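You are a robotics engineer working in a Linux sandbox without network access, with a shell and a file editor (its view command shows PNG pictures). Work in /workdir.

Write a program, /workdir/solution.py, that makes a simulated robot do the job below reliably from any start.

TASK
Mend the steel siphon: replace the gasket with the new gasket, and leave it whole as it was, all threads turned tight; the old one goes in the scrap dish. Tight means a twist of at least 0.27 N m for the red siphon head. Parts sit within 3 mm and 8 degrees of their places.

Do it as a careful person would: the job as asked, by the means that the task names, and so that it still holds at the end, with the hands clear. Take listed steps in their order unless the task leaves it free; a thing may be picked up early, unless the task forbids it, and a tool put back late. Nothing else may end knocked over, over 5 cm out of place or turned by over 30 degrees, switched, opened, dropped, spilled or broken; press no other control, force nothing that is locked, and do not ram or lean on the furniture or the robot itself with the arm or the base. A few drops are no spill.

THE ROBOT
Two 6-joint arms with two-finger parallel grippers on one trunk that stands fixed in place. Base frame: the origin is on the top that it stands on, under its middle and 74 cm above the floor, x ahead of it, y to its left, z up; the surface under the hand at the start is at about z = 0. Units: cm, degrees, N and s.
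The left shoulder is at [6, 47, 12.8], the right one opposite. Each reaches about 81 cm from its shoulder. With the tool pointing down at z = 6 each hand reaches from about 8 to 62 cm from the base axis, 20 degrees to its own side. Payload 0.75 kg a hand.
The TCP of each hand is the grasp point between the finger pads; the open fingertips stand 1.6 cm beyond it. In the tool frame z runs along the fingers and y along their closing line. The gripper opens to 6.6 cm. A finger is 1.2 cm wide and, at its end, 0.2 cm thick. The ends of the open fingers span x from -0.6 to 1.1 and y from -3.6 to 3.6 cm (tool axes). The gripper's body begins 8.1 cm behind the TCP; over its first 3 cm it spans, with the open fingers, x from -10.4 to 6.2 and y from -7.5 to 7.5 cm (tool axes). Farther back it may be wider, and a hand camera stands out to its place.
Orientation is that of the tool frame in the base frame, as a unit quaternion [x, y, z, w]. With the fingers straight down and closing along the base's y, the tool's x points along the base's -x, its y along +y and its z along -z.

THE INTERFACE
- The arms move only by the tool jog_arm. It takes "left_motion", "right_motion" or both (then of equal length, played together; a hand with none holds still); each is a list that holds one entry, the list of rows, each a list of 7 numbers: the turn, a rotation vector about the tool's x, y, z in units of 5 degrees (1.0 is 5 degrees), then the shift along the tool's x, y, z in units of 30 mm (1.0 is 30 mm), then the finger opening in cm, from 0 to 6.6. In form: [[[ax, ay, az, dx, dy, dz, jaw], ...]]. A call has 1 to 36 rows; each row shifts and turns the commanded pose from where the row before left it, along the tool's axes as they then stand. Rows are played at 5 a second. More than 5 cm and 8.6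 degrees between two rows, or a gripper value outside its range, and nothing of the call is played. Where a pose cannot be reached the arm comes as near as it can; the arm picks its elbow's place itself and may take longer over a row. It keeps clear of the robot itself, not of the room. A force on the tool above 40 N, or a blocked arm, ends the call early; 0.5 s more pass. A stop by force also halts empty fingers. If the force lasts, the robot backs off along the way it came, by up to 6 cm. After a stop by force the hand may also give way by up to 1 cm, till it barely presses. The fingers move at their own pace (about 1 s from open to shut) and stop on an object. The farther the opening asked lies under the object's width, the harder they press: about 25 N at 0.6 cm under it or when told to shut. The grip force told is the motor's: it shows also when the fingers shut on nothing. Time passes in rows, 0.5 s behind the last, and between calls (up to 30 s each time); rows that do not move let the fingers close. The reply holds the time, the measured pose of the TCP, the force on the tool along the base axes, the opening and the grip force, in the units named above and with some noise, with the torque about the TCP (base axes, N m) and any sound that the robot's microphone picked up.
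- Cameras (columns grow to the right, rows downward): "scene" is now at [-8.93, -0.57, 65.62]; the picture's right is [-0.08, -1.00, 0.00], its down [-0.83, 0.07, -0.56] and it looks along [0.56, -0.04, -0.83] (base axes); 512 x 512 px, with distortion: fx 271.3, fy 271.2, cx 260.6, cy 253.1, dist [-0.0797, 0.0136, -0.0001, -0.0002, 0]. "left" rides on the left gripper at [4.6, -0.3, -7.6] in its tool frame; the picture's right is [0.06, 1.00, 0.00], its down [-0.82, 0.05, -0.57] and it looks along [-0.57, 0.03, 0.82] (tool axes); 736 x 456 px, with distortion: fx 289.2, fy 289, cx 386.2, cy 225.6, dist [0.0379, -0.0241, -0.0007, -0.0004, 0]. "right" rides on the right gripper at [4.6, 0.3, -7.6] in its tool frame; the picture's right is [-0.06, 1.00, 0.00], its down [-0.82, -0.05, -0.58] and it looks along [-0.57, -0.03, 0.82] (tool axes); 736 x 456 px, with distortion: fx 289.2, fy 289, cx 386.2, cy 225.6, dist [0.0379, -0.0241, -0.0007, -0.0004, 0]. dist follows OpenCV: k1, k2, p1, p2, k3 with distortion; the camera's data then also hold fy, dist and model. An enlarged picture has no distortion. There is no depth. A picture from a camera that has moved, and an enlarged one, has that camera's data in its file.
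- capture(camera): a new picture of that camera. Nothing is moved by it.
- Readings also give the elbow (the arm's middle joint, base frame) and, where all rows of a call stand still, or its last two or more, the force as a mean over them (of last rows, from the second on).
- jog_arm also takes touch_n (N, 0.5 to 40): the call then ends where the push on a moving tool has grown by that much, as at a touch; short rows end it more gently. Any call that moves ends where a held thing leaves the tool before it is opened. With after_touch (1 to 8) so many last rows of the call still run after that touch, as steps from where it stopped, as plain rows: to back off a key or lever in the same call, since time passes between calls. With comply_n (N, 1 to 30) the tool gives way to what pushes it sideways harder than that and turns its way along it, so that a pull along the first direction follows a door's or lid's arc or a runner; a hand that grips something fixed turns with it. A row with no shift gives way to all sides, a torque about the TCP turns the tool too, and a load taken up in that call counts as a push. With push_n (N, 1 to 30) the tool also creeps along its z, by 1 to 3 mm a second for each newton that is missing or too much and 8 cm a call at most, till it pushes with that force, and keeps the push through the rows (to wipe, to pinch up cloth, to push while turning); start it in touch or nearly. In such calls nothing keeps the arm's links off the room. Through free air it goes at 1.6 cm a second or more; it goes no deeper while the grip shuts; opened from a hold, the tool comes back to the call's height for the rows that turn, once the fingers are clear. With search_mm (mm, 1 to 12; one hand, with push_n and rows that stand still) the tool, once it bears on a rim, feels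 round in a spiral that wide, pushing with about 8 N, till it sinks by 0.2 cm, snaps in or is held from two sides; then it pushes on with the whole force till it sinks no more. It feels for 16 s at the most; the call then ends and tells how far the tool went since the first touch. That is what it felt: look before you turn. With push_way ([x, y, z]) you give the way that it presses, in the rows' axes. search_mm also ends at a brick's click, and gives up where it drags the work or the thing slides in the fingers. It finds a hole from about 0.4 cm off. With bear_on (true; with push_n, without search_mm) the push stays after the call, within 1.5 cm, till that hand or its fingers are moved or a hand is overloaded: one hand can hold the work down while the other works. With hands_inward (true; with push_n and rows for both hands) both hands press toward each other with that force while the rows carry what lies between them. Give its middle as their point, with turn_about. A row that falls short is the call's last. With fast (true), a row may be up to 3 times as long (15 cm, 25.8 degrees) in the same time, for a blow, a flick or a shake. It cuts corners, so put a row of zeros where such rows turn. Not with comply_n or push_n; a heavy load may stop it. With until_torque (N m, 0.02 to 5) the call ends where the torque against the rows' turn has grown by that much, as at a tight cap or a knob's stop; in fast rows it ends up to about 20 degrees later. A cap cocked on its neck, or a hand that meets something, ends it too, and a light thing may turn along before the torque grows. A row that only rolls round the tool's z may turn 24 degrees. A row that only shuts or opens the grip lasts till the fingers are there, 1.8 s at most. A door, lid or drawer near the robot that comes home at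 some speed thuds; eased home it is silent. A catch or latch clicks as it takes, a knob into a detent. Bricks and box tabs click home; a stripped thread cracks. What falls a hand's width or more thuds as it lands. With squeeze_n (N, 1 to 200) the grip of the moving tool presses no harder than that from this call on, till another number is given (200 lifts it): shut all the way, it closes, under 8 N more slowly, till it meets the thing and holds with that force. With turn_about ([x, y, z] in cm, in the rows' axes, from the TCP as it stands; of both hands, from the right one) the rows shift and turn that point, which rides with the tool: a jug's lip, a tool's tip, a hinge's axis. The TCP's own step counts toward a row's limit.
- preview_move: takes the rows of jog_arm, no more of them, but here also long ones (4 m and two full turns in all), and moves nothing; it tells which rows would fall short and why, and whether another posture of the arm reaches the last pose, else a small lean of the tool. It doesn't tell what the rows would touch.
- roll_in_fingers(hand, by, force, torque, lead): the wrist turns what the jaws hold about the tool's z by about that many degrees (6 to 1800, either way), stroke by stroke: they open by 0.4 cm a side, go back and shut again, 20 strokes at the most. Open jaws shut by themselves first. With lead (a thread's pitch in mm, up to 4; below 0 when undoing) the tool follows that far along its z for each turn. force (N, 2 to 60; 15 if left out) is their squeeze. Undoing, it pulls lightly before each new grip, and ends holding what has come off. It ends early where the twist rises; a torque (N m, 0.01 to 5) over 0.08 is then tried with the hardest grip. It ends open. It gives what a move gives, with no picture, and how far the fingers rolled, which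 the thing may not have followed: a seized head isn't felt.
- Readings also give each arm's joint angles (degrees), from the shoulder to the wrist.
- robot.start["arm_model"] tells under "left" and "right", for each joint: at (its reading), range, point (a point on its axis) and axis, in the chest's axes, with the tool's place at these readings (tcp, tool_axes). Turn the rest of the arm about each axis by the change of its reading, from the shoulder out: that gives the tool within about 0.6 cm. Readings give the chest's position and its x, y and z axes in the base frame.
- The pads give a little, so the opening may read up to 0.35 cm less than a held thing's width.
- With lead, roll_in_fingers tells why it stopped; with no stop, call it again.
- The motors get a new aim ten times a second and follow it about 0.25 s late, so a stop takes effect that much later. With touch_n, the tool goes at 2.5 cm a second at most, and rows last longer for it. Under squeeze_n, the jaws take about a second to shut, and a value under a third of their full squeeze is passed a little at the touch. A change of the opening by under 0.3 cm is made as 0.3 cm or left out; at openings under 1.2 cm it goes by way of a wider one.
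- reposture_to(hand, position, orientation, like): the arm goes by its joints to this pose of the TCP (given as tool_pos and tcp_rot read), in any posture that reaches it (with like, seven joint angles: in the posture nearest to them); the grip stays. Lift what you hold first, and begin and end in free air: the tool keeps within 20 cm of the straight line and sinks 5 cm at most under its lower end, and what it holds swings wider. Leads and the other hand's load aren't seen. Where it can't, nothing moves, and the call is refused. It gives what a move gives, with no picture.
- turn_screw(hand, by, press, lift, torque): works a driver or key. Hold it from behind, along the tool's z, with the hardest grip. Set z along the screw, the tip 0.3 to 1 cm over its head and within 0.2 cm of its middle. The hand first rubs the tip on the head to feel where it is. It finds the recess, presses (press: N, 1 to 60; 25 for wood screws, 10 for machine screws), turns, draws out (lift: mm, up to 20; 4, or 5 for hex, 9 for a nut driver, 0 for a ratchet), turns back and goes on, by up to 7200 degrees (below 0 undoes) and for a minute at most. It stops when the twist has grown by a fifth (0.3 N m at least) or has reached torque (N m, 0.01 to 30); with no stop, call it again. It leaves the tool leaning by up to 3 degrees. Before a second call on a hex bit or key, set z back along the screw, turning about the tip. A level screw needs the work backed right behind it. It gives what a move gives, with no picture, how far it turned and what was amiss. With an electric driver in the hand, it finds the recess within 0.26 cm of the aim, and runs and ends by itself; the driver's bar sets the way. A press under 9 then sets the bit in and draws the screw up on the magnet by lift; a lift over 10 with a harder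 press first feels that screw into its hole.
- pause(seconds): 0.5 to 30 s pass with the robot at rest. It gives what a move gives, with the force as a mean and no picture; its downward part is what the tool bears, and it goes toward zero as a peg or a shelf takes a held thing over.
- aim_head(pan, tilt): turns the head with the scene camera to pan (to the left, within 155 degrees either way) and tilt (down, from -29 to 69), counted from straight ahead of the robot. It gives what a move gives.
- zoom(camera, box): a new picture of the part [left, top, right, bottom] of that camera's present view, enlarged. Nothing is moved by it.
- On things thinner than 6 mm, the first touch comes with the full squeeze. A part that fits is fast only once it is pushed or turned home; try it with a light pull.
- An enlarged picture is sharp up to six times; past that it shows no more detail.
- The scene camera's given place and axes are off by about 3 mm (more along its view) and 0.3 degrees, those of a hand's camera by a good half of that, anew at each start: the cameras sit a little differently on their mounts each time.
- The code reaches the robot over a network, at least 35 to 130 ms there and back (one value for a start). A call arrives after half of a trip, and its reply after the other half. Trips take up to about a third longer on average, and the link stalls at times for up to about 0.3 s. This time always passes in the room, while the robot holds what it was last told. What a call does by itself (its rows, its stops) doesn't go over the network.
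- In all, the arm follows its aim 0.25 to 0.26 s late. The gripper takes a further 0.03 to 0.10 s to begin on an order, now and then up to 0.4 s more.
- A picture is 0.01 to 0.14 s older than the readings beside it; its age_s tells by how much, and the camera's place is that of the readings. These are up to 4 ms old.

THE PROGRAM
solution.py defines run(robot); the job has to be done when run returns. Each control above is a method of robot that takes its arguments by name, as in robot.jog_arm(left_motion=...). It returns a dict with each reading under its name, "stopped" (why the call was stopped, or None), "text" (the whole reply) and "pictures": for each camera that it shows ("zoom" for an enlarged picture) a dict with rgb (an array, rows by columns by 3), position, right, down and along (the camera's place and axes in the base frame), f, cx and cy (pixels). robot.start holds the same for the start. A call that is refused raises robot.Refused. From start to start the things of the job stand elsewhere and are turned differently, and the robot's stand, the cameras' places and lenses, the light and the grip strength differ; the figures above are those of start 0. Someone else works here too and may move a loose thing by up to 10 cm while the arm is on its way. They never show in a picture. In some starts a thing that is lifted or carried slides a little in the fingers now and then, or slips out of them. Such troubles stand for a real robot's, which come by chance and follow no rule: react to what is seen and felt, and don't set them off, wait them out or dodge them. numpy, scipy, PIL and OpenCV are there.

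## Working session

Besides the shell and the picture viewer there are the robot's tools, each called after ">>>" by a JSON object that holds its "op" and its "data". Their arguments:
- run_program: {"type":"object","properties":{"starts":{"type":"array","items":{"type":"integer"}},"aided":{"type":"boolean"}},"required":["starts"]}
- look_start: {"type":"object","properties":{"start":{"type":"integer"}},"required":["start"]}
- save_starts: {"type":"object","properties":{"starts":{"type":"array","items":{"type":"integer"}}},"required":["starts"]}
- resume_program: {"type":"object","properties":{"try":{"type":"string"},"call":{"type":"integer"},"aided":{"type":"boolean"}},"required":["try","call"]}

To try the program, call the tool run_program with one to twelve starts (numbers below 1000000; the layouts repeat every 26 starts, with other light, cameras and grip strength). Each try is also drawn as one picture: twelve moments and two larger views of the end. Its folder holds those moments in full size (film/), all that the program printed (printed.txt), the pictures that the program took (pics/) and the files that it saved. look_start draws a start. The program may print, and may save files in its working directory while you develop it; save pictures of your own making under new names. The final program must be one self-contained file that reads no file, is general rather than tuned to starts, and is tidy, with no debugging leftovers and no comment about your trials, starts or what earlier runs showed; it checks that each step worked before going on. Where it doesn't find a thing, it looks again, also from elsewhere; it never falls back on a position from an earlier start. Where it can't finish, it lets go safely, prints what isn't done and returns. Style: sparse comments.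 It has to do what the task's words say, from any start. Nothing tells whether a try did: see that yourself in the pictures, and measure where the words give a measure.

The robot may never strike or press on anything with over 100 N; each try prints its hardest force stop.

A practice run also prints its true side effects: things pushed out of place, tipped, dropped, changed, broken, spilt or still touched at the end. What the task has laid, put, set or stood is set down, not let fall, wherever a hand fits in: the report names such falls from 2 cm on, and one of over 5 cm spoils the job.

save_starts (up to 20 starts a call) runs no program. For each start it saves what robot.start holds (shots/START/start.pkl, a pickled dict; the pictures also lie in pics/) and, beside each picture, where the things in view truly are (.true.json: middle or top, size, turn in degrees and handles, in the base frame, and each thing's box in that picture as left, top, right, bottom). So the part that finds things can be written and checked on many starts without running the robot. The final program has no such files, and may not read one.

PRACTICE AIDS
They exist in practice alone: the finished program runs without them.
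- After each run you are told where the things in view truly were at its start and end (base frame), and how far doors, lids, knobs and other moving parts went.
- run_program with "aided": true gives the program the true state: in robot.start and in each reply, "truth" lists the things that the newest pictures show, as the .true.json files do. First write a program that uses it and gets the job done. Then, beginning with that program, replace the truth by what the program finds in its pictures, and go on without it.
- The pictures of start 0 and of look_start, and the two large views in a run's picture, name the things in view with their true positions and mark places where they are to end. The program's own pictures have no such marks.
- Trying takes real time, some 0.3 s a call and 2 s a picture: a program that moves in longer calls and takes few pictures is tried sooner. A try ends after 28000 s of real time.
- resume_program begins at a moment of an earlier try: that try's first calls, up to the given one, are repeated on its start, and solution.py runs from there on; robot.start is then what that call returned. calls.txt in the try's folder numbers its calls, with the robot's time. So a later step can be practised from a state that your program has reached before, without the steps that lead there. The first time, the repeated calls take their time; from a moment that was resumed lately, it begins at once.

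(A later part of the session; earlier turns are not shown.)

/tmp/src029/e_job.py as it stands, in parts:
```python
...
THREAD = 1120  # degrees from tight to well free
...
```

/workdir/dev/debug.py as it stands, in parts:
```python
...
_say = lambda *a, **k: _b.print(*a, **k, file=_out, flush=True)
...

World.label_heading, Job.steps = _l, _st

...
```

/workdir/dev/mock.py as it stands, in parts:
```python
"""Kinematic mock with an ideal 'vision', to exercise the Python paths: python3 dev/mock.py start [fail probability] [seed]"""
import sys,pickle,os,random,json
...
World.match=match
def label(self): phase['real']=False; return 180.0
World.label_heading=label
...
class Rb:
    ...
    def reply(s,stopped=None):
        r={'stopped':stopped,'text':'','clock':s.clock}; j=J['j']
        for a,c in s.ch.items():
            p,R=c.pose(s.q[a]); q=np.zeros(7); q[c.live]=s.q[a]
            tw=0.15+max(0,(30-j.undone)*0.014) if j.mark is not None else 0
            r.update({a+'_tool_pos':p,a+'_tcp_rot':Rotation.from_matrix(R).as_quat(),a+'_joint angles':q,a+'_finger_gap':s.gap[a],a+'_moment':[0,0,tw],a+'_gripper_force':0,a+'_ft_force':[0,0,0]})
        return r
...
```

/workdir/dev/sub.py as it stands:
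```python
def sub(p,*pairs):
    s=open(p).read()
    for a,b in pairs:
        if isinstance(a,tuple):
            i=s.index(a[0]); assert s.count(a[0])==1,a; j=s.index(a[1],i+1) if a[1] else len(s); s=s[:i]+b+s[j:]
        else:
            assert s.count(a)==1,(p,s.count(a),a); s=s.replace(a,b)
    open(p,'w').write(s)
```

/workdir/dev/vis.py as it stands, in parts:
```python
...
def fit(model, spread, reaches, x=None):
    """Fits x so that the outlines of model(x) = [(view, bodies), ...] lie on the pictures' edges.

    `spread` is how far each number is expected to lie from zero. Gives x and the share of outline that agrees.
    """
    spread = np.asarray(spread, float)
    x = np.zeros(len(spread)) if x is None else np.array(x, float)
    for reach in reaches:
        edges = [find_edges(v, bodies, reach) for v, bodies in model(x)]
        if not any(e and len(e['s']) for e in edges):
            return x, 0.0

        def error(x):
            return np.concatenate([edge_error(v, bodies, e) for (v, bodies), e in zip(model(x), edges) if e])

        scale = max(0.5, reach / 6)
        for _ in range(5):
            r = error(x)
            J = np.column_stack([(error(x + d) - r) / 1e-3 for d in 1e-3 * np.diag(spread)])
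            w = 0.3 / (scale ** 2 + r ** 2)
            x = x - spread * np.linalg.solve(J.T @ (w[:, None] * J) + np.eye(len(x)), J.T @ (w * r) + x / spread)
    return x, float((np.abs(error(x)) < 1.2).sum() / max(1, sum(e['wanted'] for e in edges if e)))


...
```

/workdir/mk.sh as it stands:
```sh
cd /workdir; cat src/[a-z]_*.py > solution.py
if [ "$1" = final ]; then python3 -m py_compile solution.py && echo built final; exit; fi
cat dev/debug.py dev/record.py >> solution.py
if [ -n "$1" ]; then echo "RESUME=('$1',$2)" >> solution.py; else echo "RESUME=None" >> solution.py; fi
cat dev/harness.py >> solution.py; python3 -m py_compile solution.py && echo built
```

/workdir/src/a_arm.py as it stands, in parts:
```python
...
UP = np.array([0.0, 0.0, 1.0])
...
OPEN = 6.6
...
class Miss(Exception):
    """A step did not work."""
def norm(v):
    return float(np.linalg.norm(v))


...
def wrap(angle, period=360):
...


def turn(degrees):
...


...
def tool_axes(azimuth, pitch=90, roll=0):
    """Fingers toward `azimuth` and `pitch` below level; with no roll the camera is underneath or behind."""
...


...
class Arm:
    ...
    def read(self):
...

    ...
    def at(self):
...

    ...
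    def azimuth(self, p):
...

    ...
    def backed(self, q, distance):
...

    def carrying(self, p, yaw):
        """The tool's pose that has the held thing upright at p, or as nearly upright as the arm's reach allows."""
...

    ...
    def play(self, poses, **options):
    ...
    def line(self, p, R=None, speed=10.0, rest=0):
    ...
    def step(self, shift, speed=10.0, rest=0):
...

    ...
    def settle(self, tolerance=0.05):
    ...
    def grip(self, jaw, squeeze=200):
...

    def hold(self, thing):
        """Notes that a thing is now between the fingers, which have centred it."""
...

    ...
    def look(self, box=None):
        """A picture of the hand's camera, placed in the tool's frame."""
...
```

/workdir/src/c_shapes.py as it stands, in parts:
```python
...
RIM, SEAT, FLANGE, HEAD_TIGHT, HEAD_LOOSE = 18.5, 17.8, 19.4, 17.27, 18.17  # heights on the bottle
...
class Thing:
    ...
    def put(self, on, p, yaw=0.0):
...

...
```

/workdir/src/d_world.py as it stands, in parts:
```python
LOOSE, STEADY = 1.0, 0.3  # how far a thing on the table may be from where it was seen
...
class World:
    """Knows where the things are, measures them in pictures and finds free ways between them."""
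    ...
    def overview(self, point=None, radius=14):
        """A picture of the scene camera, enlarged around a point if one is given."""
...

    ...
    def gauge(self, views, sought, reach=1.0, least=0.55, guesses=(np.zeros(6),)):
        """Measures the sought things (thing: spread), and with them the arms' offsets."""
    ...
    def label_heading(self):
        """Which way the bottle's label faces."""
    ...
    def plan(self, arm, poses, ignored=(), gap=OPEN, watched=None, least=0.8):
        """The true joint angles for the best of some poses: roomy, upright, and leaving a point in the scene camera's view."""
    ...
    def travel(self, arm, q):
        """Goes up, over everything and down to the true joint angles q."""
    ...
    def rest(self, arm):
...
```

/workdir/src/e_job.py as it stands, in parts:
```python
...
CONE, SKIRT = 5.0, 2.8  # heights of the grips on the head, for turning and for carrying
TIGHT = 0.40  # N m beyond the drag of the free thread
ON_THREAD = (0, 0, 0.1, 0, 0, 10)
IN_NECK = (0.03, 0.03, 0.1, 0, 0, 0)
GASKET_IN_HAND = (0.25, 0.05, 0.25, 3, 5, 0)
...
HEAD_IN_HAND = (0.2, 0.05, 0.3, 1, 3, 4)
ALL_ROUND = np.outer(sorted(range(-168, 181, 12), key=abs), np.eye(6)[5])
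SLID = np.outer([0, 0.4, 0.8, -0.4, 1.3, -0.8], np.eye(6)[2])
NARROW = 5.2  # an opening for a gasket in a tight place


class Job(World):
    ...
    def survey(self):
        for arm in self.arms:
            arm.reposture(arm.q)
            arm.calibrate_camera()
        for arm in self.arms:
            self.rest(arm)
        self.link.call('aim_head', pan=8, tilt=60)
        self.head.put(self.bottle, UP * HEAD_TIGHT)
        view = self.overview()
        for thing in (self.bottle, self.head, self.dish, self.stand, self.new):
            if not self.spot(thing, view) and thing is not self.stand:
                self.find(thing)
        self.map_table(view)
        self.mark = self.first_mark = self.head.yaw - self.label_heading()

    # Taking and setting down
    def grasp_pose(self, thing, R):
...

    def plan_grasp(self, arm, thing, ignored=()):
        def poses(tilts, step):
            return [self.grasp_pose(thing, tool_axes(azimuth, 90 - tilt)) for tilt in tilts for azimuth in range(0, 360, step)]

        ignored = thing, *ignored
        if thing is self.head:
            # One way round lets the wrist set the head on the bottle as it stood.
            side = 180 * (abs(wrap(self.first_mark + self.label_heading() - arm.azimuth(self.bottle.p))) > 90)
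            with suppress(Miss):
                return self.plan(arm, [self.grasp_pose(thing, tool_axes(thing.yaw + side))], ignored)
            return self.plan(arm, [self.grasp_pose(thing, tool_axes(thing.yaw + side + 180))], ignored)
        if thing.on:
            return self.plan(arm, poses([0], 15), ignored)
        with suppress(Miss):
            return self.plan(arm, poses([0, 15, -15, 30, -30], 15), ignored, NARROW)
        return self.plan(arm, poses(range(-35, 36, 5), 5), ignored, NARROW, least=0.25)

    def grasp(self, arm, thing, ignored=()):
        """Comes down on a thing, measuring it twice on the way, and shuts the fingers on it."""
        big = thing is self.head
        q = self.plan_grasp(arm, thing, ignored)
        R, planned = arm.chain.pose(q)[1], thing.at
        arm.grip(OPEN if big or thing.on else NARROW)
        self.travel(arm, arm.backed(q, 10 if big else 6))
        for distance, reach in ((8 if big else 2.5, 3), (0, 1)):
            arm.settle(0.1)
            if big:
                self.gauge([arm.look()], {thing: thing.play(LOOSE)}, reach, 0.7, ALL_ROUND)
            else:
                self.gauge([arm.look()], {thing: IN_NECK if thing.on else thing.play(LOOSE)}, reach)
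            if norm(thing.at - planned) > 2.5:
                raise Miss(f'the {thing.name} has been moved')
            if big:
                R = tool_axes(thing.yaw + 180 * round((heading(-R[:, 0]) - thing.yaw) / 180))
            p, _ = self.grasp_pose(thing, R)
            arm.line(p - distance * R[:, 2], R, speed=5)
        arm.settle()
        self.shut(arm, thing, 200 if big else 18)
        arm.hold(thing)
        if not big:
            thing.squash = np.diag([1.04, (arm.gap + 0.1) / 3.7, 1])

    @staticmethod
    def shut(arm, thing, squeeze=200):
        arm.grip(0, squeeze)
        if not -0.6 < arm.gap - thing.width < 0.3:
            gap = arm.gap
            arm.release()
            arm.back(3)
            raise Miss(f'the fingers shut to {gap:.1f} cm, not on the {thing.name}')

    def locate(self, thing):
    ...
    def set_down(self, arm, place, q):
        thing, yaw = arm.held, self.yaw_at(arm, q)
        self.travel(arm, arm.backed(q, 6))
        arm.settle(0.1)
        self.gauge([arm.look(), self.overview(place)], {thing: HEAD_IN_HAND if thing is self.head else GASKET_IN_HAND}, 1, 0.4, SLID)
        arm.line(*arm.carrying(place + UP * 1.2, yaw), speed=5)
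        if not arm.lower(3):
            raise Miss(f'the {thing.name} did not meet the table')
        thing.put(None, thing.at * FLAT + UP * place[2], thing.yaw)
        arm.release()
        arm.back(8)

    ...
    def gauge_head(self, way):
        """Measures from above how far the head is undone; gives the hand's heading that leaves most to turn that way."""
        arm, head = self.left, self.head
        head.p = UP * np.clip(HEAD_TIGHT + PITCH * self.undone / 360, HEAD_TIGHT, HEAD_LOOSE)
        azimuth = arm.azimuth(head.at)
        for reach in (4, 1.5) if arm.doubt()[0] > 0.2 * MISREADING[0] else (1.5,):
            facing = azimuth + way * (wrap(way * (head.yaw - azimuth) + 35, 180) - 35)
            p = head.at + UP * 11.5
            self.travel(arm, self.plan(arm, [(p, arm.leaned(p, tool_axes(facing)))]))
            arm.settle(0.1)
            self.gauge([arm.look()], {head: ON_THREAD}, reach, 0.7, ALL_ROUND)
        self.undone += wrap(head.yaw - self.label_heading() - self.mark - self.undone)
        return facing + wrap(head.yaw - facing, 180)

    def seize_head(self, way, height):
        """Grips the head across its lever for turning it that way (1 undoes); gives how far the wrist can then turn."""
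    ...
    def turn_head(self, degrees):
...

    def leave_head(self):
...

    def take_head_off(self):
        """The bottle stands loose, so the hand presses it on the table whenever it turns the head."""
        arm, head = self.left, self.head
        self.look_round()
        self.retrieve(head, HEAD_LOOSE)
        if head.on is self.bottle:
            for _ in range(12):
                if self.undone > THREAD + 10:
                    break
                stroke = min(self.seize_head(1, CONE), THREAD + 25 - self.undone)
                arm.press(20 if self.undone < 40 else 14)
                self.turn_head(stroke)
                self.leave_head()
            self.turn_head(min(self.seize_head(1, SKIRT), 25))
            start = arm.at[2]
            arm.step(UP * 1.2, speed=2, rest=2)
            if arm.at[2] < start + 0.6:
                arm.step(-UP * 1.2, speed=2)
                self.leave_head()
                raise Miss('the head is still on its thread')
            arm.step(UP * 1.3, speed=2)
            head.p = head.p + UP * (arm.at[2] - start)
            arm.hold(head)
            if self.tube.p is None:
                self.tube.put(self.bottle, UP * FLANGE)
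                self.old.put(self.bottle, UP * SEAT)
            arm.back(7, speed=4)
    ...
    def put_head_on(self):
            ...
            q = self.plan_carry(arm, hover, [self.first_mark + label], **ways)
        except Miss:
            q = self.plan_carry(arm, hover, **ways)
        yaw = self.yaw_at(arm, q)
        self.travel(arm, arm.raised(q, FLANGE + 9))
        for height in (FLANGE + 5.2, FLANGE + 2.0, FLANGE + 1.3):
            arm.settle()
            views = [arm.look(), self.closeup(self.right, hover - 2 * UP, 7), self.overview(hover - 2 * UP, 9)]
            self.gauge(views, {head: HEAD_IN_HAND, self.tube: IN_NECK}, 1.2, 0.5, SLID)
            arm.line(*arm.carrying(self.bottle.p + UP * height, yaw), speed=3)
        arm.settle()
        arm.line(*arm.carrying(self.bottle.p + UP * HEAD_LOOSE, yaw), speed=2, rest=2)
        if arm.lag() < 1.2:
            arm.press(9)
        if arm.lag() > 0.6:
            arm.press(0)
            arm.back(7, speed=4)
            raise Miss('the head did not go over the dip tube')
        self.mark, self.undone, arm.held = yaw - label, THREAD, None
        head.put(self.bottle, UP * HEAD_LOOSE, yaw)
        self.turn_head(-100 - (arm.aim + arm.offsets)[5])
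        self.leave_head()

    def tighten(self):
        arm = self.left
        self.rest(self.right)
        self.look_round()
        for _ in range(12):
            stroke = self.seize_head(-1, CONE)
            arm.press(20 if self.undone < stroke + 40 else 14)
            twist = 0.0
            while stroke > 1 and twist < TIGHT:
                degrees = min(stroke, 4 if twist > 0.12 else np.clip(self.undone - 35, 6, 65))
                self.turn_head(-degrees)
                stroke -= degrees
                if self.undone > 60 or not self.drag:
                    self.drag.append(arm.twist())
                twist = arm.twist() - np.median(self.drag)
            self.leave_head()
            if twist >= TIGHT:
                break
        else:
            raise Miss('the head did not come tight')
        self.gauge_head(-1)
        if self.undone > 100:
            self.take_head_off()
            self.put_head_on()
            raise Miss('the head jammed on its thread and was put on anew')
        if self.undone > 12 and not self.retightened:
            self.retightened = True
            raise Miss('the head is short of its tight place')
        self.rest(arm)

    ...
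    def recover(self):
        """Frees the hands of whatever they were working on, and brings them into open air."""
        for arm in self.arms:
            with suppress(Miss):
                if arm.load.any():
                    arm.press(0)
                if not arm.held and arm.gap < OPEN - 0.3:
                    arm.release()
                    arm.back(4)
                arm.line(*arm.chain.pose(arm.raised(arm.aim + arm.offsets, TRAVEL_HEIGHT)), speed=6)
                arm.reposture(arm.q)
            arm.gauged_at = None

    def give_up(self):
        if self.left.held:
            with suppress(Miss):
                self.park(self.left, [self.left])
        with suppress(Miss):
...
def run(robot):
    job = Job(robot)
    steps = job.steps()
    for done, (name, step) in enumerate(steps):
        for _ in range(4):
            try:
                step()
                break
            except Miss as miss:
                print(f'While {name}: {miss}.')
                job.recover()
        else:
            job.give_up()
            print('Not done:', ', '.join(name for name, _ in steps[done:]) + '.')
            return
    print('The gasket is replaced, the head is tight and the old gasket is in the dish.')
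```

View /workdir/pics/m.png

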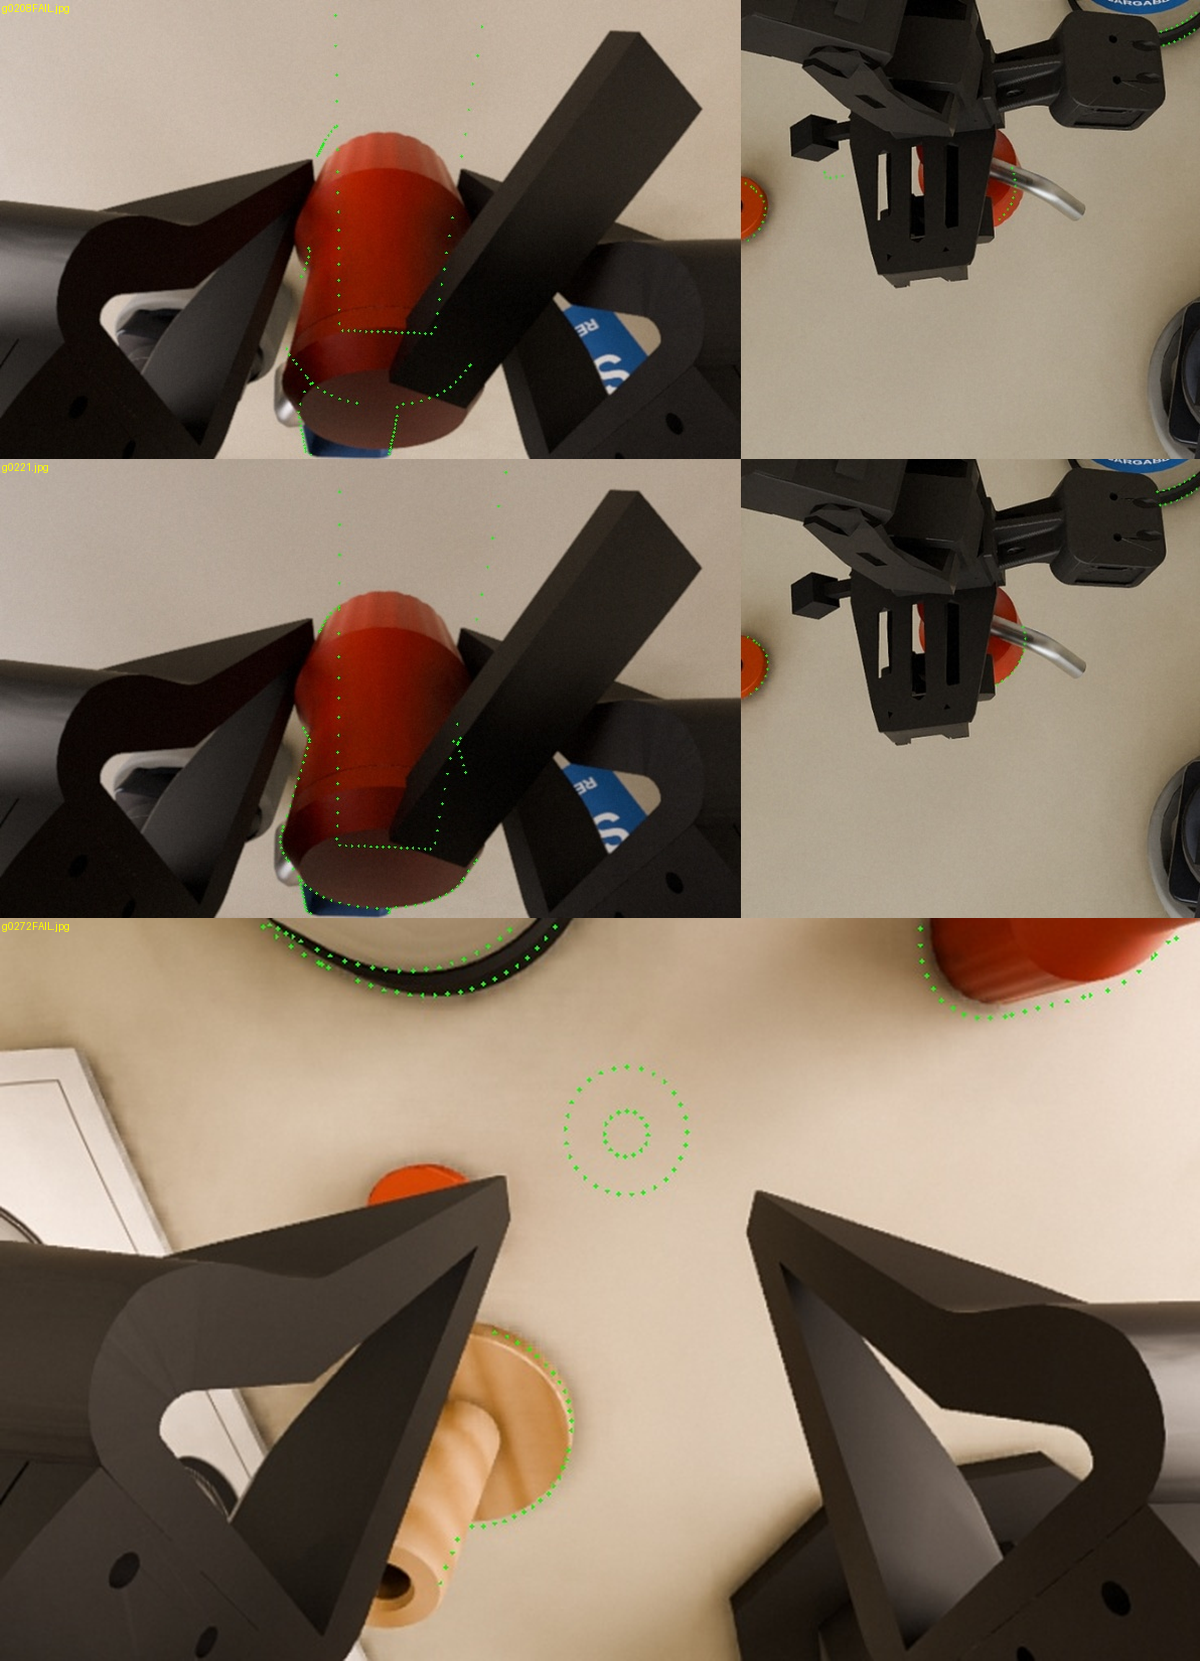

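```bash
cd /workdir; grep -n "STEP putting the head on" -A12 runs/029_start15/printed.txt | cut -c1-210; grep -h "turn -1[0-9][0-9] " -B4 runs/029_start{1,12,17,23}/printed.txt | grep -o "head\[[^]]*\]\|turn.*" | tr '\n' ' '
```

```text
81:406 STEP putting the head on 554 21:45:50
82-407 plan left [ 7.73 16.19  2.8 ] [ 87.   4. 127.  -0.  49. -15.] tilt 0 0.0s
83-415 gauge 0.9 bottle[-.09 -.17 0 0 0 -.01] head[-.12 -.07 0 0 0 -1.89] left[-.02 -.47 .30 .17 -.21 .12]
84-419 gauge 0.91 bottle[.03 -.05 0 0 0 -.01] head[0 -.05 0 0 0 .15] left[0 .01 .05 0 -.13 .04]
85-421 shut head 5.13 25.1 err [.01 .03 .01] [.01 .04 -.04]
86-label -165 426 plan left [25.74  9.51 27.36] [ 62.  14.  62.   0. 103.  50.] tilt 0 0.1s
87-434 gauge 0.83 bottle[-.03 .19 0 0 0 .53] left[0 .35 .04 -.27 -.33 .36] right[-.08 -.08 .24 .23 -.39 .06] head[.25 0 -.07 .21 -.15 -.94] dip[-.04 .05 -.04 0 0 0]
88-442 gauge 0.85 bottle[.04 .01 0 0 0 .38] left[-.01 -.01 .03 -.05 .03 -.02] right[-.03 -.02 .04 .06 .01 -.11] head[0 0 0 .05 .03 -.12] dip[-.01 .02 -.01 0 0 0]
89-450 gauge 0.9 bottle[.02 .04 0 0 0 .30] left[.04 .01 -.05 -.07 .05 -.12] right[0 .01 .01 .09 .04 -.06] head[0 0 0 .04 .01 .02] dip[0 .01 .02 0 0 0]
90-458 turn -148 undone 992 M 0.2 err [-.63 .18 -.24] 5.13
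91-461 STEP tightening the head 622 21:47:44
92-471 gauge* 0.87 bottle[-.18 .36 0 0 0 .37] left[.02 -.08 -.14 -.02 .25 -.12] head[0 0 -.13 0 0 21.16]
93-475 gauge 0.89 bottle[-.06 .10 0 0 0 .01] left[0 0 0 -.02 .12 -.06] head[0 0 -.03 0 0 .22]
head[-.07 .04 -.12 -.28 .85 .52] head[-.01 0 0 .03 -.07 -.01] head[.01 0 0 .01 .05 -.02] turn -154 undone 996 M 0.2 err [.25 .07 -.12] 5.12 head[.12 .01 -.17 .16 -.29 .03] head[.01 0 0 -.02 .08 -.11] head[.01 0 0 -.05 .05 .18] turn -156 undone 994 M 0.1 err [-.23 .07 -.12] 5.13 head[.06 0 -.09 .06 -.04 -.19] head[.03 .02 -.01 -.15 .16 .20] head[.02 .01 -.01 -.16 .09 .42] turn -164 undone 996 M 0.18 err [-.25 -.05 -.05] 5.11 head[.12 .01 .01 .24 .29 -.38] head[0 0 0 .04 0 -.49] head[0 0 0 .06 -.03 -.03] turn -164 undone 996 M 0.12 err [-.33 .02 -.23] 5.13 
```

```bash
cd /workdir; python3 - <<'EOF'
exec(open('dev/sub.py').read())
sub('src/e_job.py',
 ("TIGHT = 0.40  # N m beyond the drag of the free thread","FIRM, TIGHT = 0.3, 0.5  # N m beyond the drag of the free thread; a weak grip slips between the two"),
 ("SLID = np.outer([0, 0.4, 0.8, -0.4, 1.3, -0.8], np.eye(6)[2])\n","SLID = np.outer([0, 0.4, 0.8, -0.4, 1.3, -0.8], np.eye(6)[2])\nSLID_OR_TURNED = np.vstack([SLID, ALL_ROUND[1:7]])\n"),
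 ("        self.mark = self.first_mark = self.head.yaw - self.label_heading()\n",""),
 ("        self.gauge([arm.look(), self.overview(place)], {thing: HEAD_IN_HAND if thing is self.head else GASKET_IN_HAND}, 1, 0.4, SLID)\n",
  """        spread, guesses = (HEAD_IN_HAND, SLID_OR_TURNED) if thing is self.head else (GASKET_IN_HAND, SLID)
        self.gauge([arm.look(), self.overview(place)], {thing: spread}, 1, 0.5, guesses)
"""),
 ("1.2, 0.5, SLID)","1.2, 0.55, SLID_OR_TURNED)"),
 ("        self.undone += wrap(head.yaw - self.label_heading() - self.mark - self.undone)\n",
  """        turned = head.yaw - self.label_heading()
        if self.mark is None:
            self.mark = self.first_mark = turned
        self.undone += wrap(turned - self.mark - self.undone)
"""),
 ("if self.undone > THREAD + 10:","if self.undone > THREAD + 5:"),
 ("THREAD + 25 - self.undone)","THREAD + 15 - self.undone)"),
 (("            self.turn_head(min(self.seize_head(1, SKIRT), 25))","            if arm.at[2] < start + 0.6"),
  """            self.seize_head(1, SKIRT)
            start = arm.at[2]
            arm.step(UP * 0.3, speed=2)
            self.turn_head(15)
            arm.step(UP * 0.9, speed=2, rest=2)
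"""),
 (("        self.mark, self.undone, arm.held = yaw - label","        self.leave_head()\n\n    def tighten"),
  """        stroke = 100 + (arm.aim + arm.offsets)[5]
        poses = [arm.carrying(self.bottle.p + UP * HEAD_LOOSE, yaw - stroke * k / 3) for k in (1, 2, 3)]
        self.mark, self.undone, arm.held = yaw - label, THREAD - stroke, None
        head.put(self.bottle, UP * HEAD_LOOSE, yaw - stroke)
        for pose in poses:
            arm.line(*pose)
"""),
 (("            twist = 0.0\n","        else:\n            raise Miss('the head did not come tight')"),
  """            twist, firm = 0.0, 0
            while stroke > 1 and firm < 4:
                degrees = min(stroke, 4 if twist > 0.12 else np.clip(self.undone - 35, 6, 65))
                self.turn_head(-degrees)
                stroke -= degrees
                if self.undone > 60 or not self.drag:
                    self.drag.append(arm.twist())
                twist = arm.twist() - np.median(self.drag)
                firm += 4 if twist > TIGHT else twist > FIRM
            self.leave_head()
            if firm >= 4:
                break
"""),
 ("if self.undone > 12 and not","if self.undone > 8 and not"),
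)
sub('dev/debug.py',("World.label_heading, Job.steps = _l, _st","""_gh = Job.gauge_head


def _h(self, way):
    r = _gh(self, way)
    _say(f'undone {self.undone:.0f}', end=' ')
    return r


Job.gauge_head = _h
World.label_heading, Job.steps = _l, _st"""))
sub('dev/mock.py',("def label(self): phase['real']=False; return 180.0","_map=World.map_table\ndef mp(self,v): _map(self,v); phase['real']=False\nWorld.map_table=mp\ndef label(self): return 180.0"),
 ("max(0,(30-j.undone)*0.014)","max(0,(30-j.undone)*0.014)"))
EOF
./mk.sh; export OMP_NUM_THREADS=1; python3 dev/mock.py 2; tail -22 /tmp/mock/debug.txt | cut -c1-160; python3 dev/mock.py 3 0.1 1 | tail -8
```

```text
built
The gasket is replaced, the head is tight and the old gasket is in the dish.
clock 629 jogs 354
299 gauge 0.9 bottle[0 0 0 0 0 0] left[0 0 0 0 0 0] head[0 0 0 0 0 0]
label 180 undone 1011 302 shut head 5.1 0.0 err [0 0 0] [0 0 0]
946:0.15 881:0.15 831:0.15 313 gauge 0.9 bottle[0 0 0 0 0 0] left[0 0 0 0 0 0] head[0 0 0 0 0 0]
label 180 undone 831 316 shut head 5.1 0.0 err [0 0 0] [0 0 0]
766:0.15 701:0.15 651:0.15 327 gauge 0.9 bottle[0 0 0 0 0 0] left[0 0 0 0 0 0] head[0 0 0 0 0 0]
label 180 undone 651 330 shut head 5.1 0.0 err [0 0 0] [0 0 0]
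586:0.15 521:0.15 471:0.15 341 gauge 0.9 bottle[0 0 0 0 0 0] left[0 0 0 0 0 0] head[0 0 0 0 0 0]
label 180 undone 471 344 shut head 5.1 0.0 err [0 0 0] [0 0 0]
406:0.15 341:0.15 291:0.15 355 gauge 0.9 bottle[0 0 0 0 0 0] left[0 0 0 0 0 0] head[0 0 0 0 0 0]
label 180 undone 291 358 shut head 5.1 0.0 err [0 0 0] [0 0 0]
226:0.15 161:0.15 111:0.15 369 gauge 0.9 bottle[0 0 0 0 0 0] left[0 0 0 0 0 0] head[0 0 0 0 0 0]
label 180 undone 111 372 shut head 5.1 0.0 err [0 0 0] [0 0 0]
46:0.15 35:0.15 29:0.15 23:0.16 17:0.25 11:0.33 7:0.42 3:0.47 -1:0.53 -5:0.58 -9:0.64 391 gauge 0.9 bottle[0 0 0 0 0 0] left[0 0 0 0 0 0] head[0 0 0 0 0 0]
label 180 undone -9 394 STEP putting the old gasket in the dish 584 23:00:30
396 plan right [27.23 -8.76  2.5 ] [61. 24. 96.  0. 60. 16.] tilt 0 0.3s
401 gauge 0.9 bottle[0 0 0 0 0 0] old[0 0 0 0 0 0] right[0 0 0 0 0 0]
403 gauge 0.9 bottle[0 0 0 0 0 0] old[0 0 0 0 0 0] right[0 0 0 0 0 0]
405 shut old gasket 3.2 0.0 err [0 0 0] [0 0 0]
407 plan right [13.1  -9.52  2.9 ] [ 79.  15. 110.   0.  55.  79.] tilt 0 0.1s
412 gauge 0.9 bottle[0 0 0 0 0 0] right[0 0 0 0 0 0] old[0 0 0 0 0 0]
430 gauge 0.9 bottle[0 0 0 0 0 0] old[0 0 0 0 0 0] scrap[0 0 0 0 0 0]
The gasket is replaced, the head is tight and the old gasket is in the dish.
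While taking the head off: the left arm stopped: force.
While putting the dip tube back: the dip tube and the new gasket did not show as expected.
While putting the head on: the left hand has no free way to its goal.
While putting the head on: the left hand has no free way to its goal.
While putting the head on: the left hand has no free way to its goal.
While putting the head on: the left hand has no free way to its goal.
Not done: putting the head on, tightening the head, putting the old gasket in the dish.
clock 414 jogs 225
```

```bash
cd /workdir; grep -n "STEP putting the head on" -A8 /tmp/mock/debug.txt | head -24 | cut -c1-160; grep -n " plan \|noplan" /tmp/mock/debug.txt | head; cat dev/plantest.py
```

```text
64:268 STEP putting the head on 381 23:00:39
65-label 180 269 noplan left [ 7.5 10.5  2.8]
66-269 noplan left [ 7.5 10.5  2.8]
67-While putting the head on: the left hand has no free way to its goal.
68:273 STEP putting the head on 389 23:00:39
69-label 180 274 noplan left [ 7.5 10.5  2.8]
70-274 noplan left [ 7.5 10.5  2.8]
71-While putting the head on: the left hand has no free way to its goal.
72:278 STEP putting the head on 394 23:00:39
73-label 180 279 noplan left [ 7.5 10.5  2.8]
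74-279 noplan left [ 7.5 10.5  2.8]
75-While putting the head on: the left hand has no free way to its goal.
76:283 STEP putting the head on 400 23:00:39
77-label 180 284 noplan left [ 7.5 10.5  2.8]
78-284 noplan left [ 7.5 10.5  2.8]
79-While putting the head on: the left hand has no free way to its goal.
80-Not done: putting the head on, tightening the head, putting the old gasket in the dish.
31:121 plan left [ 7.5 10.5  2.8] [ 88.  13. 114.   0.  53.  43.] tilt 0 0.1s
39:160 plan left [20.95 10.04 20.3 ] [68.  8. 85. -0. 87. -7.] tilt 0 0.1s
43:177 plan left [13.42 -4.81  2.5 ] [ 82.  40.  68.  -0.  72. -23.] tilt 0 0.1s
44:177 plan right [13.21 -4.67  2.5 ] [  80.   23.   98.   -0.   59. -130.] tilt 0 0.3s
47:195 plan left [ 4.87 20.23  2.5 ] [ 92.  -2. 135.  -0.  47. -13.] tilt 0 0.4s
51:205 plan left [21.18 10.27 22.  ] [68.  7. 82.  0. 90. 52.] tilt 0 0.1s
54:218 plan left [20.95 10.04 20.5 ] [68.  8. 85. -0. 88. -7.] tilt 0 0.1s
65:label 180 269 noplan left [ 7.5 10.5  2.8]
66:269 noplan left [ 7.5 10.5  2.8]
69:label 180 274 noplan left [ 7.5 10.5  2.8]
exec(open('/workdir/dev/t.py').read())
class Rb: pass
for s in map(int,sys.argv[1:]):
    T=truth(s); r=Rb(); r.start=pickle.load(open(f'/workdir/shots/{s}/start.pkl','rb')); w=Job(r); v=w.scene; L,R=w.arms
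    w.head.put(w.bottle,UP*HEAD_TIGHT)
    for th in (w.bottle,w.head,w.dish,w.stand,w.new):
        if not w.spot(th,v): print('nospot',th.name); th.put(None,np.array(T['new gasket']['centre'])*FLAT)
    w.map_table(v)
    for a in w.arms: a.q=a.aim=w.folded(a)
    out=[s,round(w.head.yaw)]; t0=time.time()
    tilt=lambda a,q: round(np.degrees(np.arccos(-a.chain.pose(q)[1][2,2]*.99999)))
    def show(a,q,ign=(),gap=6.6): return f'{a.chain.pose(q)[0].round().astype(int)[:2]} t{tilt(a,q)} j{q[3:].round().astype(int)} c{w.clearance(a,q,gap,w.obstacles(a,ign)):.1f}'
    w.look_round=lambda: []
    def sd(arm,place,q):
        th=arm.held; out.append(th.name[0].upper()+show(arm,q)); th.put(None,place,w.yaw_at(arm,q)); arm.held=None
    w.set_down=sd
    def attempt(f):
        try: f()
        except Miss as m: out.append('NONE:'+str(m))
    w.head.on,w.head.p,w.head.R=L,np.array([0,0,2.8]),tool_axes(0).T@turn(UP*180); L.held=w.head; w.tube.put(w.bottle,UP*FLANGE)
    attempt(lambda: w.park(L,[L]))
    qa=R.chain.posture(*w.level_pose(0.5,38),LEVEL_WRIST); R.q=qa-40*np.eye(6)[0]; w.tube.p=None
    w.old.on,w.old.p,w.old.R=L,np.array([.33,0,2.5]),tool_axes(0).T; L.held=w.old
    attempt(lambda: w.park(L,w.arms))
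    attempt(lambda: out.append('N'+show(L,w.plan_grasp(L,w.new),[w.new],5.2)))
    w.new.p=None
    attempt(lambda: out.append('H'+show(L,w.plan_grasp(L,w.head),[w.head])))
    w.head.put(w.bottle,UP*HEAD_TIGHT,90)
    attempt(lambda: out.append('R'+show(R,w.plan_grasp(R,w.old),[w.old],5.2)))
    w.old.on,w.old.p,w.old.R=R,np.array([.33,0,2.5]),tool_axes(0).T; R.held=w.old
    attempt(lambda: out.append('D'+show(R,w.plan_carry(R,w.dish.p+0.4*UP))))
    print(*out,round(time.time()-t0))
```

```bash
cd /workdir; python3 - <<'EOF'
exec(open('dev/sub.py').read())
sub('src/e_job.py',
 (("    def plan_grasp(","    @staticmethod\n    def shut"),'''    def plan_grasp(self, arm, thing, ignored=()):
        """The best posture for a grasp, from ever wider choices."""
        if thing is self.head:
            # One way round lets the wrist set the head on the bottle as it stood.
            side = 180 * (abs(wrap(self.first_mark + self.label_heading() - arm.azimuth(self.bottle.p))) > 90)
            across = thing.yaw + side + np.array([0, -12, 12, -24, 24])
            choices = [(across[:1], [0]), (across, [0]), (across + 180, [0]), (np.r_[across, across + 180], range(-20, 21, 5))]
        elif thing.on:
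            choices = [(range(0, 360, 15), [0])]
        else:
            choices = [(range(0, 360, 15), range(-30, 31, 15)), (range(0, 360, 5), range(-35, 36, 5))]
        for least, (azimuths, tilts) in [(0.8, choice) for choice in choices[:3]] + [(0.25, choices[-1])]:
            poses = [self.grasp_pose(thing, tool_axes(azimuth, 90 - tilt)) for azimuth in azimuths for tilt in tilts]
            with suppress(Miss):
                return self.plan(arm, poses, (thing, *ignored), self.opening(thing), least=least)
        raise Miss(f'the {arm.side} hand cannot get at the {thing.name}')

    def opening(self, thing):
        return OPEN if thing is self.head or thing.on else NARROW

    def grasp(self, arm, thing, ignored=()):
        """Comes down on a thing, measuring it twice on the way, and shuts the fingers on it."""
        big = thing is self.head
        q = self.plan_grasp(arm, thing, ignored)
        R, planned = arm.chain.pose(q)[1], thing.at
        arm.grip(self.opening(thing))
        self.travel(arm, arm.backed(q, 10 if big else 6))
        for distance, reach in ((8 if big else 2.5, 3), (0, 1)):
            arm.settle(0.1)
            yaw = thing.yaw
            if big:
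                self.gauge([arm.look()], {thing: thing.play(LOOSE)}, reach, 0.7, ALL_ROUND)
            else:
                self.gauge([arm.look()], {thing: IN_NECK if thing.on else thing.play(LOOSE)}, reach)
            if norm(thing.at - planned) > 2.5 or abs(wrap(thing.yaw - yaw)) > 20:
                raise Miss(f'the {thing.name} has been moved')
            p, R = self.grasp_pose(thing, turn(UP * (thing.yaw - yaw)) @ R)
            arm.line(p - distance * R[:, 2], R, speed=5)
        arm.settle()
        self.shut(arm, thing, 200 if big else 18)
        arm.hold(thing)
        if not big:
            thing.squash = np.diag([1.04, (arm.gap + 0.1) / 3.7, 1])

'''),
 ('''            arm.gauged_at = None
''','''            arm.gauged_at = None
        for arm in self.arms:
            with suppress(Miss):
                if not arm.held:
                    self.rest(arm)
'''))
EOF
./mk.sh; export OMP_NUM_THREADS=1; python3 dev/mock.py 3 0.1 1 | tail -8;  python3 dev/mock.py 6 0.15 2 | tail -8; python3 dev/mock.py 9 | tail -3
```

```text
built
While taking the head off: the left arm stopped: force.
While taking the head off: the fingers shut to 0.0 cm, not on the head.
While taking the head off: the fingers shut to 0.0 cm, not on the head.
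While taking the head off: the head slipped out of the left hand.
Not done: taking the head off, lifting the dip tube out, taking the old gasket out, fitting the new gasket, putting the dip tube back, putting the head on, tightening the head, putting the old gasket in the dish.
clock 278 jogs 144
While taking the head off: the fingers shut to 0.0 cm, not on the head.
While taking the head off: the fingers shut to 0.0 cm, not on the head.
While taking the head off: the head slipped out of the left hand.
While taking the head off: the fingers shut to 3.5 cm, not on the head.
Not done: taking the head off, lifting the dip tube out, taking the old gasket out, fitting the new gasket, putting the dip tube back, putting the head on, tightening the head, putting the old gasket in the dish.
clock 299 jogs 150
The gasket is replaced, the head is tight and the old gasket is in the dish.
clock 631 jogs 354
```

```bash
cd /workdir; sed -i 's/        for _ in range(4):\n            try/XX/' src/e_job.py; python3 - <<'EOF'
exec(open('dev/sub.py').read())
sub('src/e_job.py',("        for _ in range(4):\n            try:","        for _ in range(5):\n            try:"))
EOF
./mk.sh
```

```text
built
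```

>>> {"op": "run_program", "data": {"starts": [2,3,5,9,10,11,13,14,16,18,20,21]}}

```text
start 2: the program ran to its end; ended at 1065 s after 798 calls; force stops 0; side effects: none; picture: runs/030_start2/film.png
truly, at the start (base frame, cm): new gasket middle [17.9, 27.2, 0.8], turned 113.0 degrees; red siphon head middle [30.6, 9.5, 21.1], turned -90.0 degrees; scrap dish top [13.0, -9.7, 0.4], turned -92.0 degrees; tube stand middle [35.6, 30.0, 3.8], turned -90.0 degrees; steel siphon bottle middle [30.6, 10.0, 9.3], turned -90.0 degrees; leaflet middle [55.7, 42.3, 13.3], turned -84.0 degrees
truly, at the end (base frame, cm): red siphon head middle [30.7, 9.6, 21.1], turned -90.0 degrees; gasket middle [23.8, -14.6, 0.8], turned -97.0 degrees; scrap dish top [13.0, -9.7, 0.4], turned -92.0 degrees; leaflet middle [55.7, 42.3, 13.3], turned -84.0 degrees; tube stand middle [35.6, 30.0, 3.8], turned -90.0 degrees
While putting the old gasket in the dish: the old gasket did not show as expected.
While putting the old gasket in the dish: the old gasket was not found.
While putting the old gasket in the dish: the old gasket was not found.
While putting the old gasket in the dish: the old gasket was not found.
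While putting the old gasket in the dish: the old gasket was not found.
Not done: putting the old gasket in the dish.

start 3: the program ran to its end; ended at 917 s after 689 calls; force stops 0; side effects: none; picture: runs/030_start3/film.png
truly, at the start (base frame, cm): new gasket middle [4.9, 20.2, 0.8], turned -54.0 degrees; red siphon head middle [20.6, 9.5, 21.1], turned -90.0 degrees; scrap dish top [20.2, -22.3, 0.4], turned -89.0 degrees; leaflet middle [45.9, 32.8, 13.3], turned -100.0 degrees; tube stand middle [25.6, 30.0, 3.8], turned -90.0 degrees; steel siphon bottle middle [20.6, 10.0, 9.3], turned -90.0 degrees; scrap dish middle [20.2, -22.3, 1.3], turned -89.0 degrees
truly, at the end (base frame, cm): red siphon head middle [21.0, 10.5, 21.1], turned 43.0 degrees; gasket middle [20.2, -22.3, 1.2], turned 115.0 degrees; scrap dish top [20.2, -22.3, 0.4], turned -89.0 degrees; leaflet middle [45.9, 32.8, 13.3], turned -100.0 degrees; tube stand middle [25.6, 30.0, 3.8], turned -90.0 degrees; scrap dish middle [20.2, -22.3, 1.3], turned -89.0 degrees
While tightening the head: the head is short of its tight place.
The gasket is replaced, the head is tight and the old gasket is in the dish.

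start 5: the program ran to its end; ended at 892 s after 623 calls; force stops 0; side effects: soda gasket old was dropped, not set down; picture: runs/030_start5/film.png
truly, at the start (base frame, cm): new gasket middle [9.5, 18.8, 0.8], turned 98.0 degrees; red siphon head middle [20.6, 9.5, 21.1], turned -90.0 degrees; scrap dish top [16.2, -15.1, 0.4], turned -66.0 degrees; tube stand middle [25.6, 30.0, 3.8], turned -90.0 degrees; leaflet middle [42.3, 50.6, 13.3], turned -90.0 degrees; steel siphon bottle middle [20.6, 10.0, 9.3], turned -90.0 degrees
truly, at the end (base frame, cm): red siphon head middle [20.4, 9.8, 21.1], turned -69.0 degrees; gasket middle [16.0, -14.9, 1.2], turned -15.0 degrees; scrap dish top [16.2, -15.1, 0.4], turned -66.0 degrees; leaflet middle [42.3, 50.6, 13.3], turned -90.0 degrees; tube stand middle [25.6, 30.0, 3.8], turned -90.0 degrees
While putting the old gasket in the dish: the old gasket slipped out of the right hand.
While putting the old gasket in the dish: the old gasket did not show as expected.
The gasket is replaced, the head is tight and the old gasket is in the dish.

start 9: the program ran to its end; ended at 841 s after 620 calls; force stops 0; side effects: none; picture: runs/030_start9/film.png
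truly, at the start (base frame, cm): new gasket middle [14.3, 20.9, 0.8], turned 16.0 degrees; red siphon head middle [30.6, 9.5, 21.1], turned -90.0 degrees; scrap dish top [11.9, -12.7, 0.4], turned -76.0 degrees; steel siphon bottle middle [30.6, 10.0, 9.3], turned -90.0 degrees; tube stand middle [35.6, 30.0, 3.8], turned -90.0 degrees
truly, at the end (base frame, cm): red siphon head middle [31.0, 10.9, 21.1], turned -78.0 degrees; gasket middle [11.3, -12.9, 1.2], turned 160.0 degrees; scrap dish top [11.9, -12.6, 0.4], turned -77.0 degrees; leaflet middle [54.7, 48.6, 13.3], turned -83.0 degrees; tube stand middle [35.6, 30.0, 3.8], turned -90.0 degrees
The gasket is replaced, the head is tight and the old gasket is in the dish.

start 10: the program ran to its end; ended at 1028 s after 696 calls; force stops 0; side effects: none; picture: runs/030_start10/film.png
truly, at the start (base frame, cm): new gasket middle [10.0, 25.7, 0.8], turned 48.0 degrees; red siphon head middle [30.6, 9.5, 21.1], turned -90.0 degrees; scrap dish top [23.2, -5.6, 0.4], turned -74.0 degrees; steel siphon bottle middle [30.6, 10.0, 9.3], turned -90.0 degrees; tube stand middle [35.6, 30.0, 3.8], turned -90.0 degrees
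truly, at the end (base frame, cm): red siphon head middle [30.6, 9.5, 21.1], turned -76.0 degrees; gasket middle [23.0, -5.5, 1.2], turned -179.0 degrees; scrap dish top [23.2, -5.6, 0.4], turned -74.0 degrees; leaflet middle [55.4, 46.6, 13.3], turned -96.0 degrees; tube stand middle [35.6, 30.0, 3.8], turned -90.0 degrees
While tightening the head: the head is short of its tight place.
The gasket is replaced, the head is tight and the old gasket is in the dish.

start 11: the program ran to its end; ended at 982 s after 688 calls; force stops 0; side effects: none; picture: runs/030_start11/film.png
truly, at the start (base frame, cm): new gasket middle [14.1, 22.3, 0.8], turned 47.0 degrees; red siphon head middle [30.6, 9.5, 21.1], turned -90.0 degrees; scrap dish top [26.3, -6.2, 0.4], turned -109.0 degrees; tube stand middle [35.6, 30.0, 3.8], turned -90.0 degrees; steel siphon bottle middle [30.6, 10.0, 9.3], turned -90.0 degrees; leaflet middle [54.6, 51.5, 13.3], turned -91.0 degrees
truly, at the end (base frame, cm): red siphon head middle [30.5, 10.5, 21.1], turned -36.0 degrees; gasket middle [26.6, -6.0, 1.2], turned -60.0 degrees; scrap dish top [26.3, -6.2, 0.4], turned -109.0 degrees; leaflet middle [54.6, 51.5, 13.3], turned -91.0 degrees; tube stand middle [35.6, 30.0, 3.8], turned -90.0 degrees
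While tightening the head: the head is short of its tight place.
The gasket is replaced, the head is tight and the old gasket is in the dish.

start 13: the program ran to its end; ended at 888 s after 637 calls; force stops 0; side effects: none; picture: runs/030_start13/film.png
truly, at the start (base frame, cm): new gasket middle [20.0, 22.1, 0.8], turned 65.0 degrees; red siphon head middle [30.6, 9.5, 21.1], turned -90.0 degrees; scrap dish top [18.8, -10.5, 0.4], turned -99.0 degrees; steel siphon bottle middle [30.6, 10.0, 9.3], turned -90.0 degrees; tube stand middle [35.6, 30.0, 3.8], turned -90.0 degrees; leaflet middle [57.7, 38.5, 13.3], turned -83.0 degrees
truly, at the end (base frame, cm): red siphon head middle [30.4, 10.3, 21.1], turned -65.0 degrees; gasket middle [18.7, -10.6, 1.2], turned -152.0 degrees; scrap dish top [18.8, -10.5, 0.4], turned -99.0 degrees; tube stand middle [35.6, 30.0, 3.8], turned -90.0 degrees; leaflet middle [57.7, 38.5, 13.3], turned -83.0 degrees
The gasket is replaced, the head is tight and the old gasket is in the dish.

start 14: the program ran to its end; ended at 1110 s after 803 calls; force stops 0; side effects: none; picture: runs/030_start14/film.png
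truly, at the start (base frame, cm): new gasket middle [14.8, 25.0, 0.8], turned 5.0 degrees; red siphon head middle [20.6, 4.5, 21.1], turned -90.0 degrees; scrap dish top [17.2, -14.3, 0.4], turned -78.0 degrees; leaflet middle [44.4, 33.8, 13.3], turned -96.0 degrees; tube stand middle [25.6, 25.0, 3.8], turned -90.0 degrees; steel siphon bottle middle [20.6, 5.0, 9.3], turned -90.0 degrees
truly, at the end (base frame, cm): red siphon head middle [20.5, 4.5, 21.1], turned -89.0 degrees; gasket middle [27.7, -17.5, 0.8], turned -73.0 degrees; scrap dish top [17.2, -14.3, 0.4], turned -78.0 degrees; leaflet middle [44.4, 33.8, 13.3], turned -96.0 degrees; tube stand middle [25.6, 25.0, 3.8], turned -90.0 degrees
While putting the old gasket in the dish: the old gasket did not show as expected.
While putting the old gasket in the dish: the old gasket was not found.
While putting the old gasket in the dish: the old gasket was not found.
While putting the old gasket in the dish: the old gasket was not found.
While putting the old gasket in the dish: the old gasket was not found.
Not done: putting the old gasket in the dish.

start 16: the program ran to its end; ended at 873 s after 611 calls; force stops 0; side effects: none; picture: runs/030_start16/film.png
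truly, at the start (base frame, cm): new gasket middle [10.7, 16.9, 0.8], turned 90.0 degrees; red siphon head middle [25.6, 9.5, 21.1], turned -90.0 degrees; scrap dish top [14.5, -14.6, 0.4], turned -123.0 degrees; steel siphon bottle middle [25.6, 10.0, 9.3], turned -90.0 degrees; tube stand middle [30.6, 30.0, 3.8], turned -90.0 degrees; leaflet middle [51.7, 40.2, 13.3], turned -90.0 degrees
truly, at the end (base frame, cm): red siphon head middle [25.9, 10.2, 21.1], turned -76.0 degrees; gasket middle [14.7, -14.7, 1.2], turned -79.0 degrees; scrap dish top [14.6, -14.6, 0.4], turned -123.0 degrees; leaflet middle [51.7, 40.2, 13.3], turned -90.0 degrees; tube stand middle [30.6, 30.0, 3.8], turned -90.0 degrees
The gasket is replaced, the head is tight and the old gasket is in the dish.

start 18: the program ran to its end; ended at 966 s after 689 calls; force stops 0; side effects: none; picture: runs/030_start18/film.png
truly, at the start (base frame, cm): new gasket middle [7.5, 27.5, 0.8], turned 150.0 degrees; red siphon head middle [20.6, -0.5, 21.1], turned -90.0 degrees; scrap dish top [23.1, -21.0, 0.4], turned -54.0 degrees; steel siphon bottle middle [20.6, 0.0, 9.3], turned -90.0 degrees; tube stand middle [25.6, 20.0, 3.8], turned -90.0 degrees; leaflet middle [41.8, 30.2, 13.3], turned -89.0 degrees; scrap dish middle [23.1, -21.0, 1.3], turned -54.0 degrees
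truly, at the end (base frame, cm): red siphon head middle [20.2, -0.5, 21.1], turned -90.0 degrees; gasket middle [23.3, -21.1, 1.2], turned 60.0 degrees; scrap dish top [23.1, -21.0, 0.4], turned -54.0 degrees; leaflet middle [41.8, 30.2, 13.3], turned -89.0 degrees; tube stand middle [25.6, 20.0, 3.8], turned -90.0 degrees; scrap dish middle [23.1, -21.0, 1.3], turned -54.0 degrees
While putting the old gasket in the dish: the scrap dish was not found.
The gasket is replaced, the head is tight and the old gasket is in the dish.

start 20: the program ran to its end; ended at 951 s after 664 calls; force stops 0; side effects: none; picture: runs/030_start20/film.png
truly, at the start (base frame, cm): new gasket middle [6.9, 22.4, 0.8], turned 87.0 degrees; red siphon head middle [20.6, 9.5, 21.1], turned -90.0 degrees; scrap dish top [21.2, -6.5, 0.4], turned -103.0 degrees; leaflet middle [45.3, 37.8, 13.3], turned -101.0 degrees; tube stand middle [25.6, 30.0, 3.8], turned -90.0 degrees; steel siphon bottle middle [20.6, 10.0, 9.3], turned -90.0 degrees
truly, at the end (base frame, cm): red siphon head middle [20.9, 9.8, 21.1], turned -62.0 degrees; gasket middle [21.3, -6.2, 1.2], turned -151.0 degrees; scrap dish top [21.2, -6.4, 0.4], turned -103.0 degrees; leaflet middle [45.3, 37.8, 13.3], turned -101.0 degrees; tube stand middle [25.6, 30.0, 3.8], turned -90.0 degrees
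While taking the old gasket out: the old gasket did not come out.
The gasket is replaced, the head is tight and the old gasket is in the dish.

start 21: the program ran to its end; ended at 892 s after 657 calls; force stops 0; side effects: none; picture: runs/030_start21/film.png
truly, at the start (base frame, cm): new gasket middle [20.4, 39.0, 0.8], turned -141.0 degrees; red siphon head middle [25.6, 4.5, 21.1], turned -90.0 degrees; scrap dish top [31.8, -18.0, 0.4], turned -72.0 degrees; tube stand middle [30.6, 25.0, 3.8], turned -90.0 degrees; steel siphon bottle middle [25.6, 5.0, 9.3], turned -90.0 degrees; leaflet middle [54.6, 40.4, 13.3], turned -92.0 degrees; scrap dish middle [31.8, -18.0, 1.3], turned -72.0 degrees
truly, at the end (base frame, cm): red siphon head middle [25.1, 5.0, 21.1], turned -88.0 degrees; gasket middle [31.8, -17.9, 1.2], turned 121.0 degrees; scrap dish top [31.8, -18.0, 0.4], turned -72.0 degrees; leaflet middle [54.6, 40.4, 13.3], turned -92.0 degrees; tube stand middle [30.6, 25.0, 3.8], turned -90.0 degrees; scrap dish middle [31.8, -18.0, 1.3], turned -72.0 degrees
The gasket is replaced, the head is tight and the old gasket is in the dish.
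```

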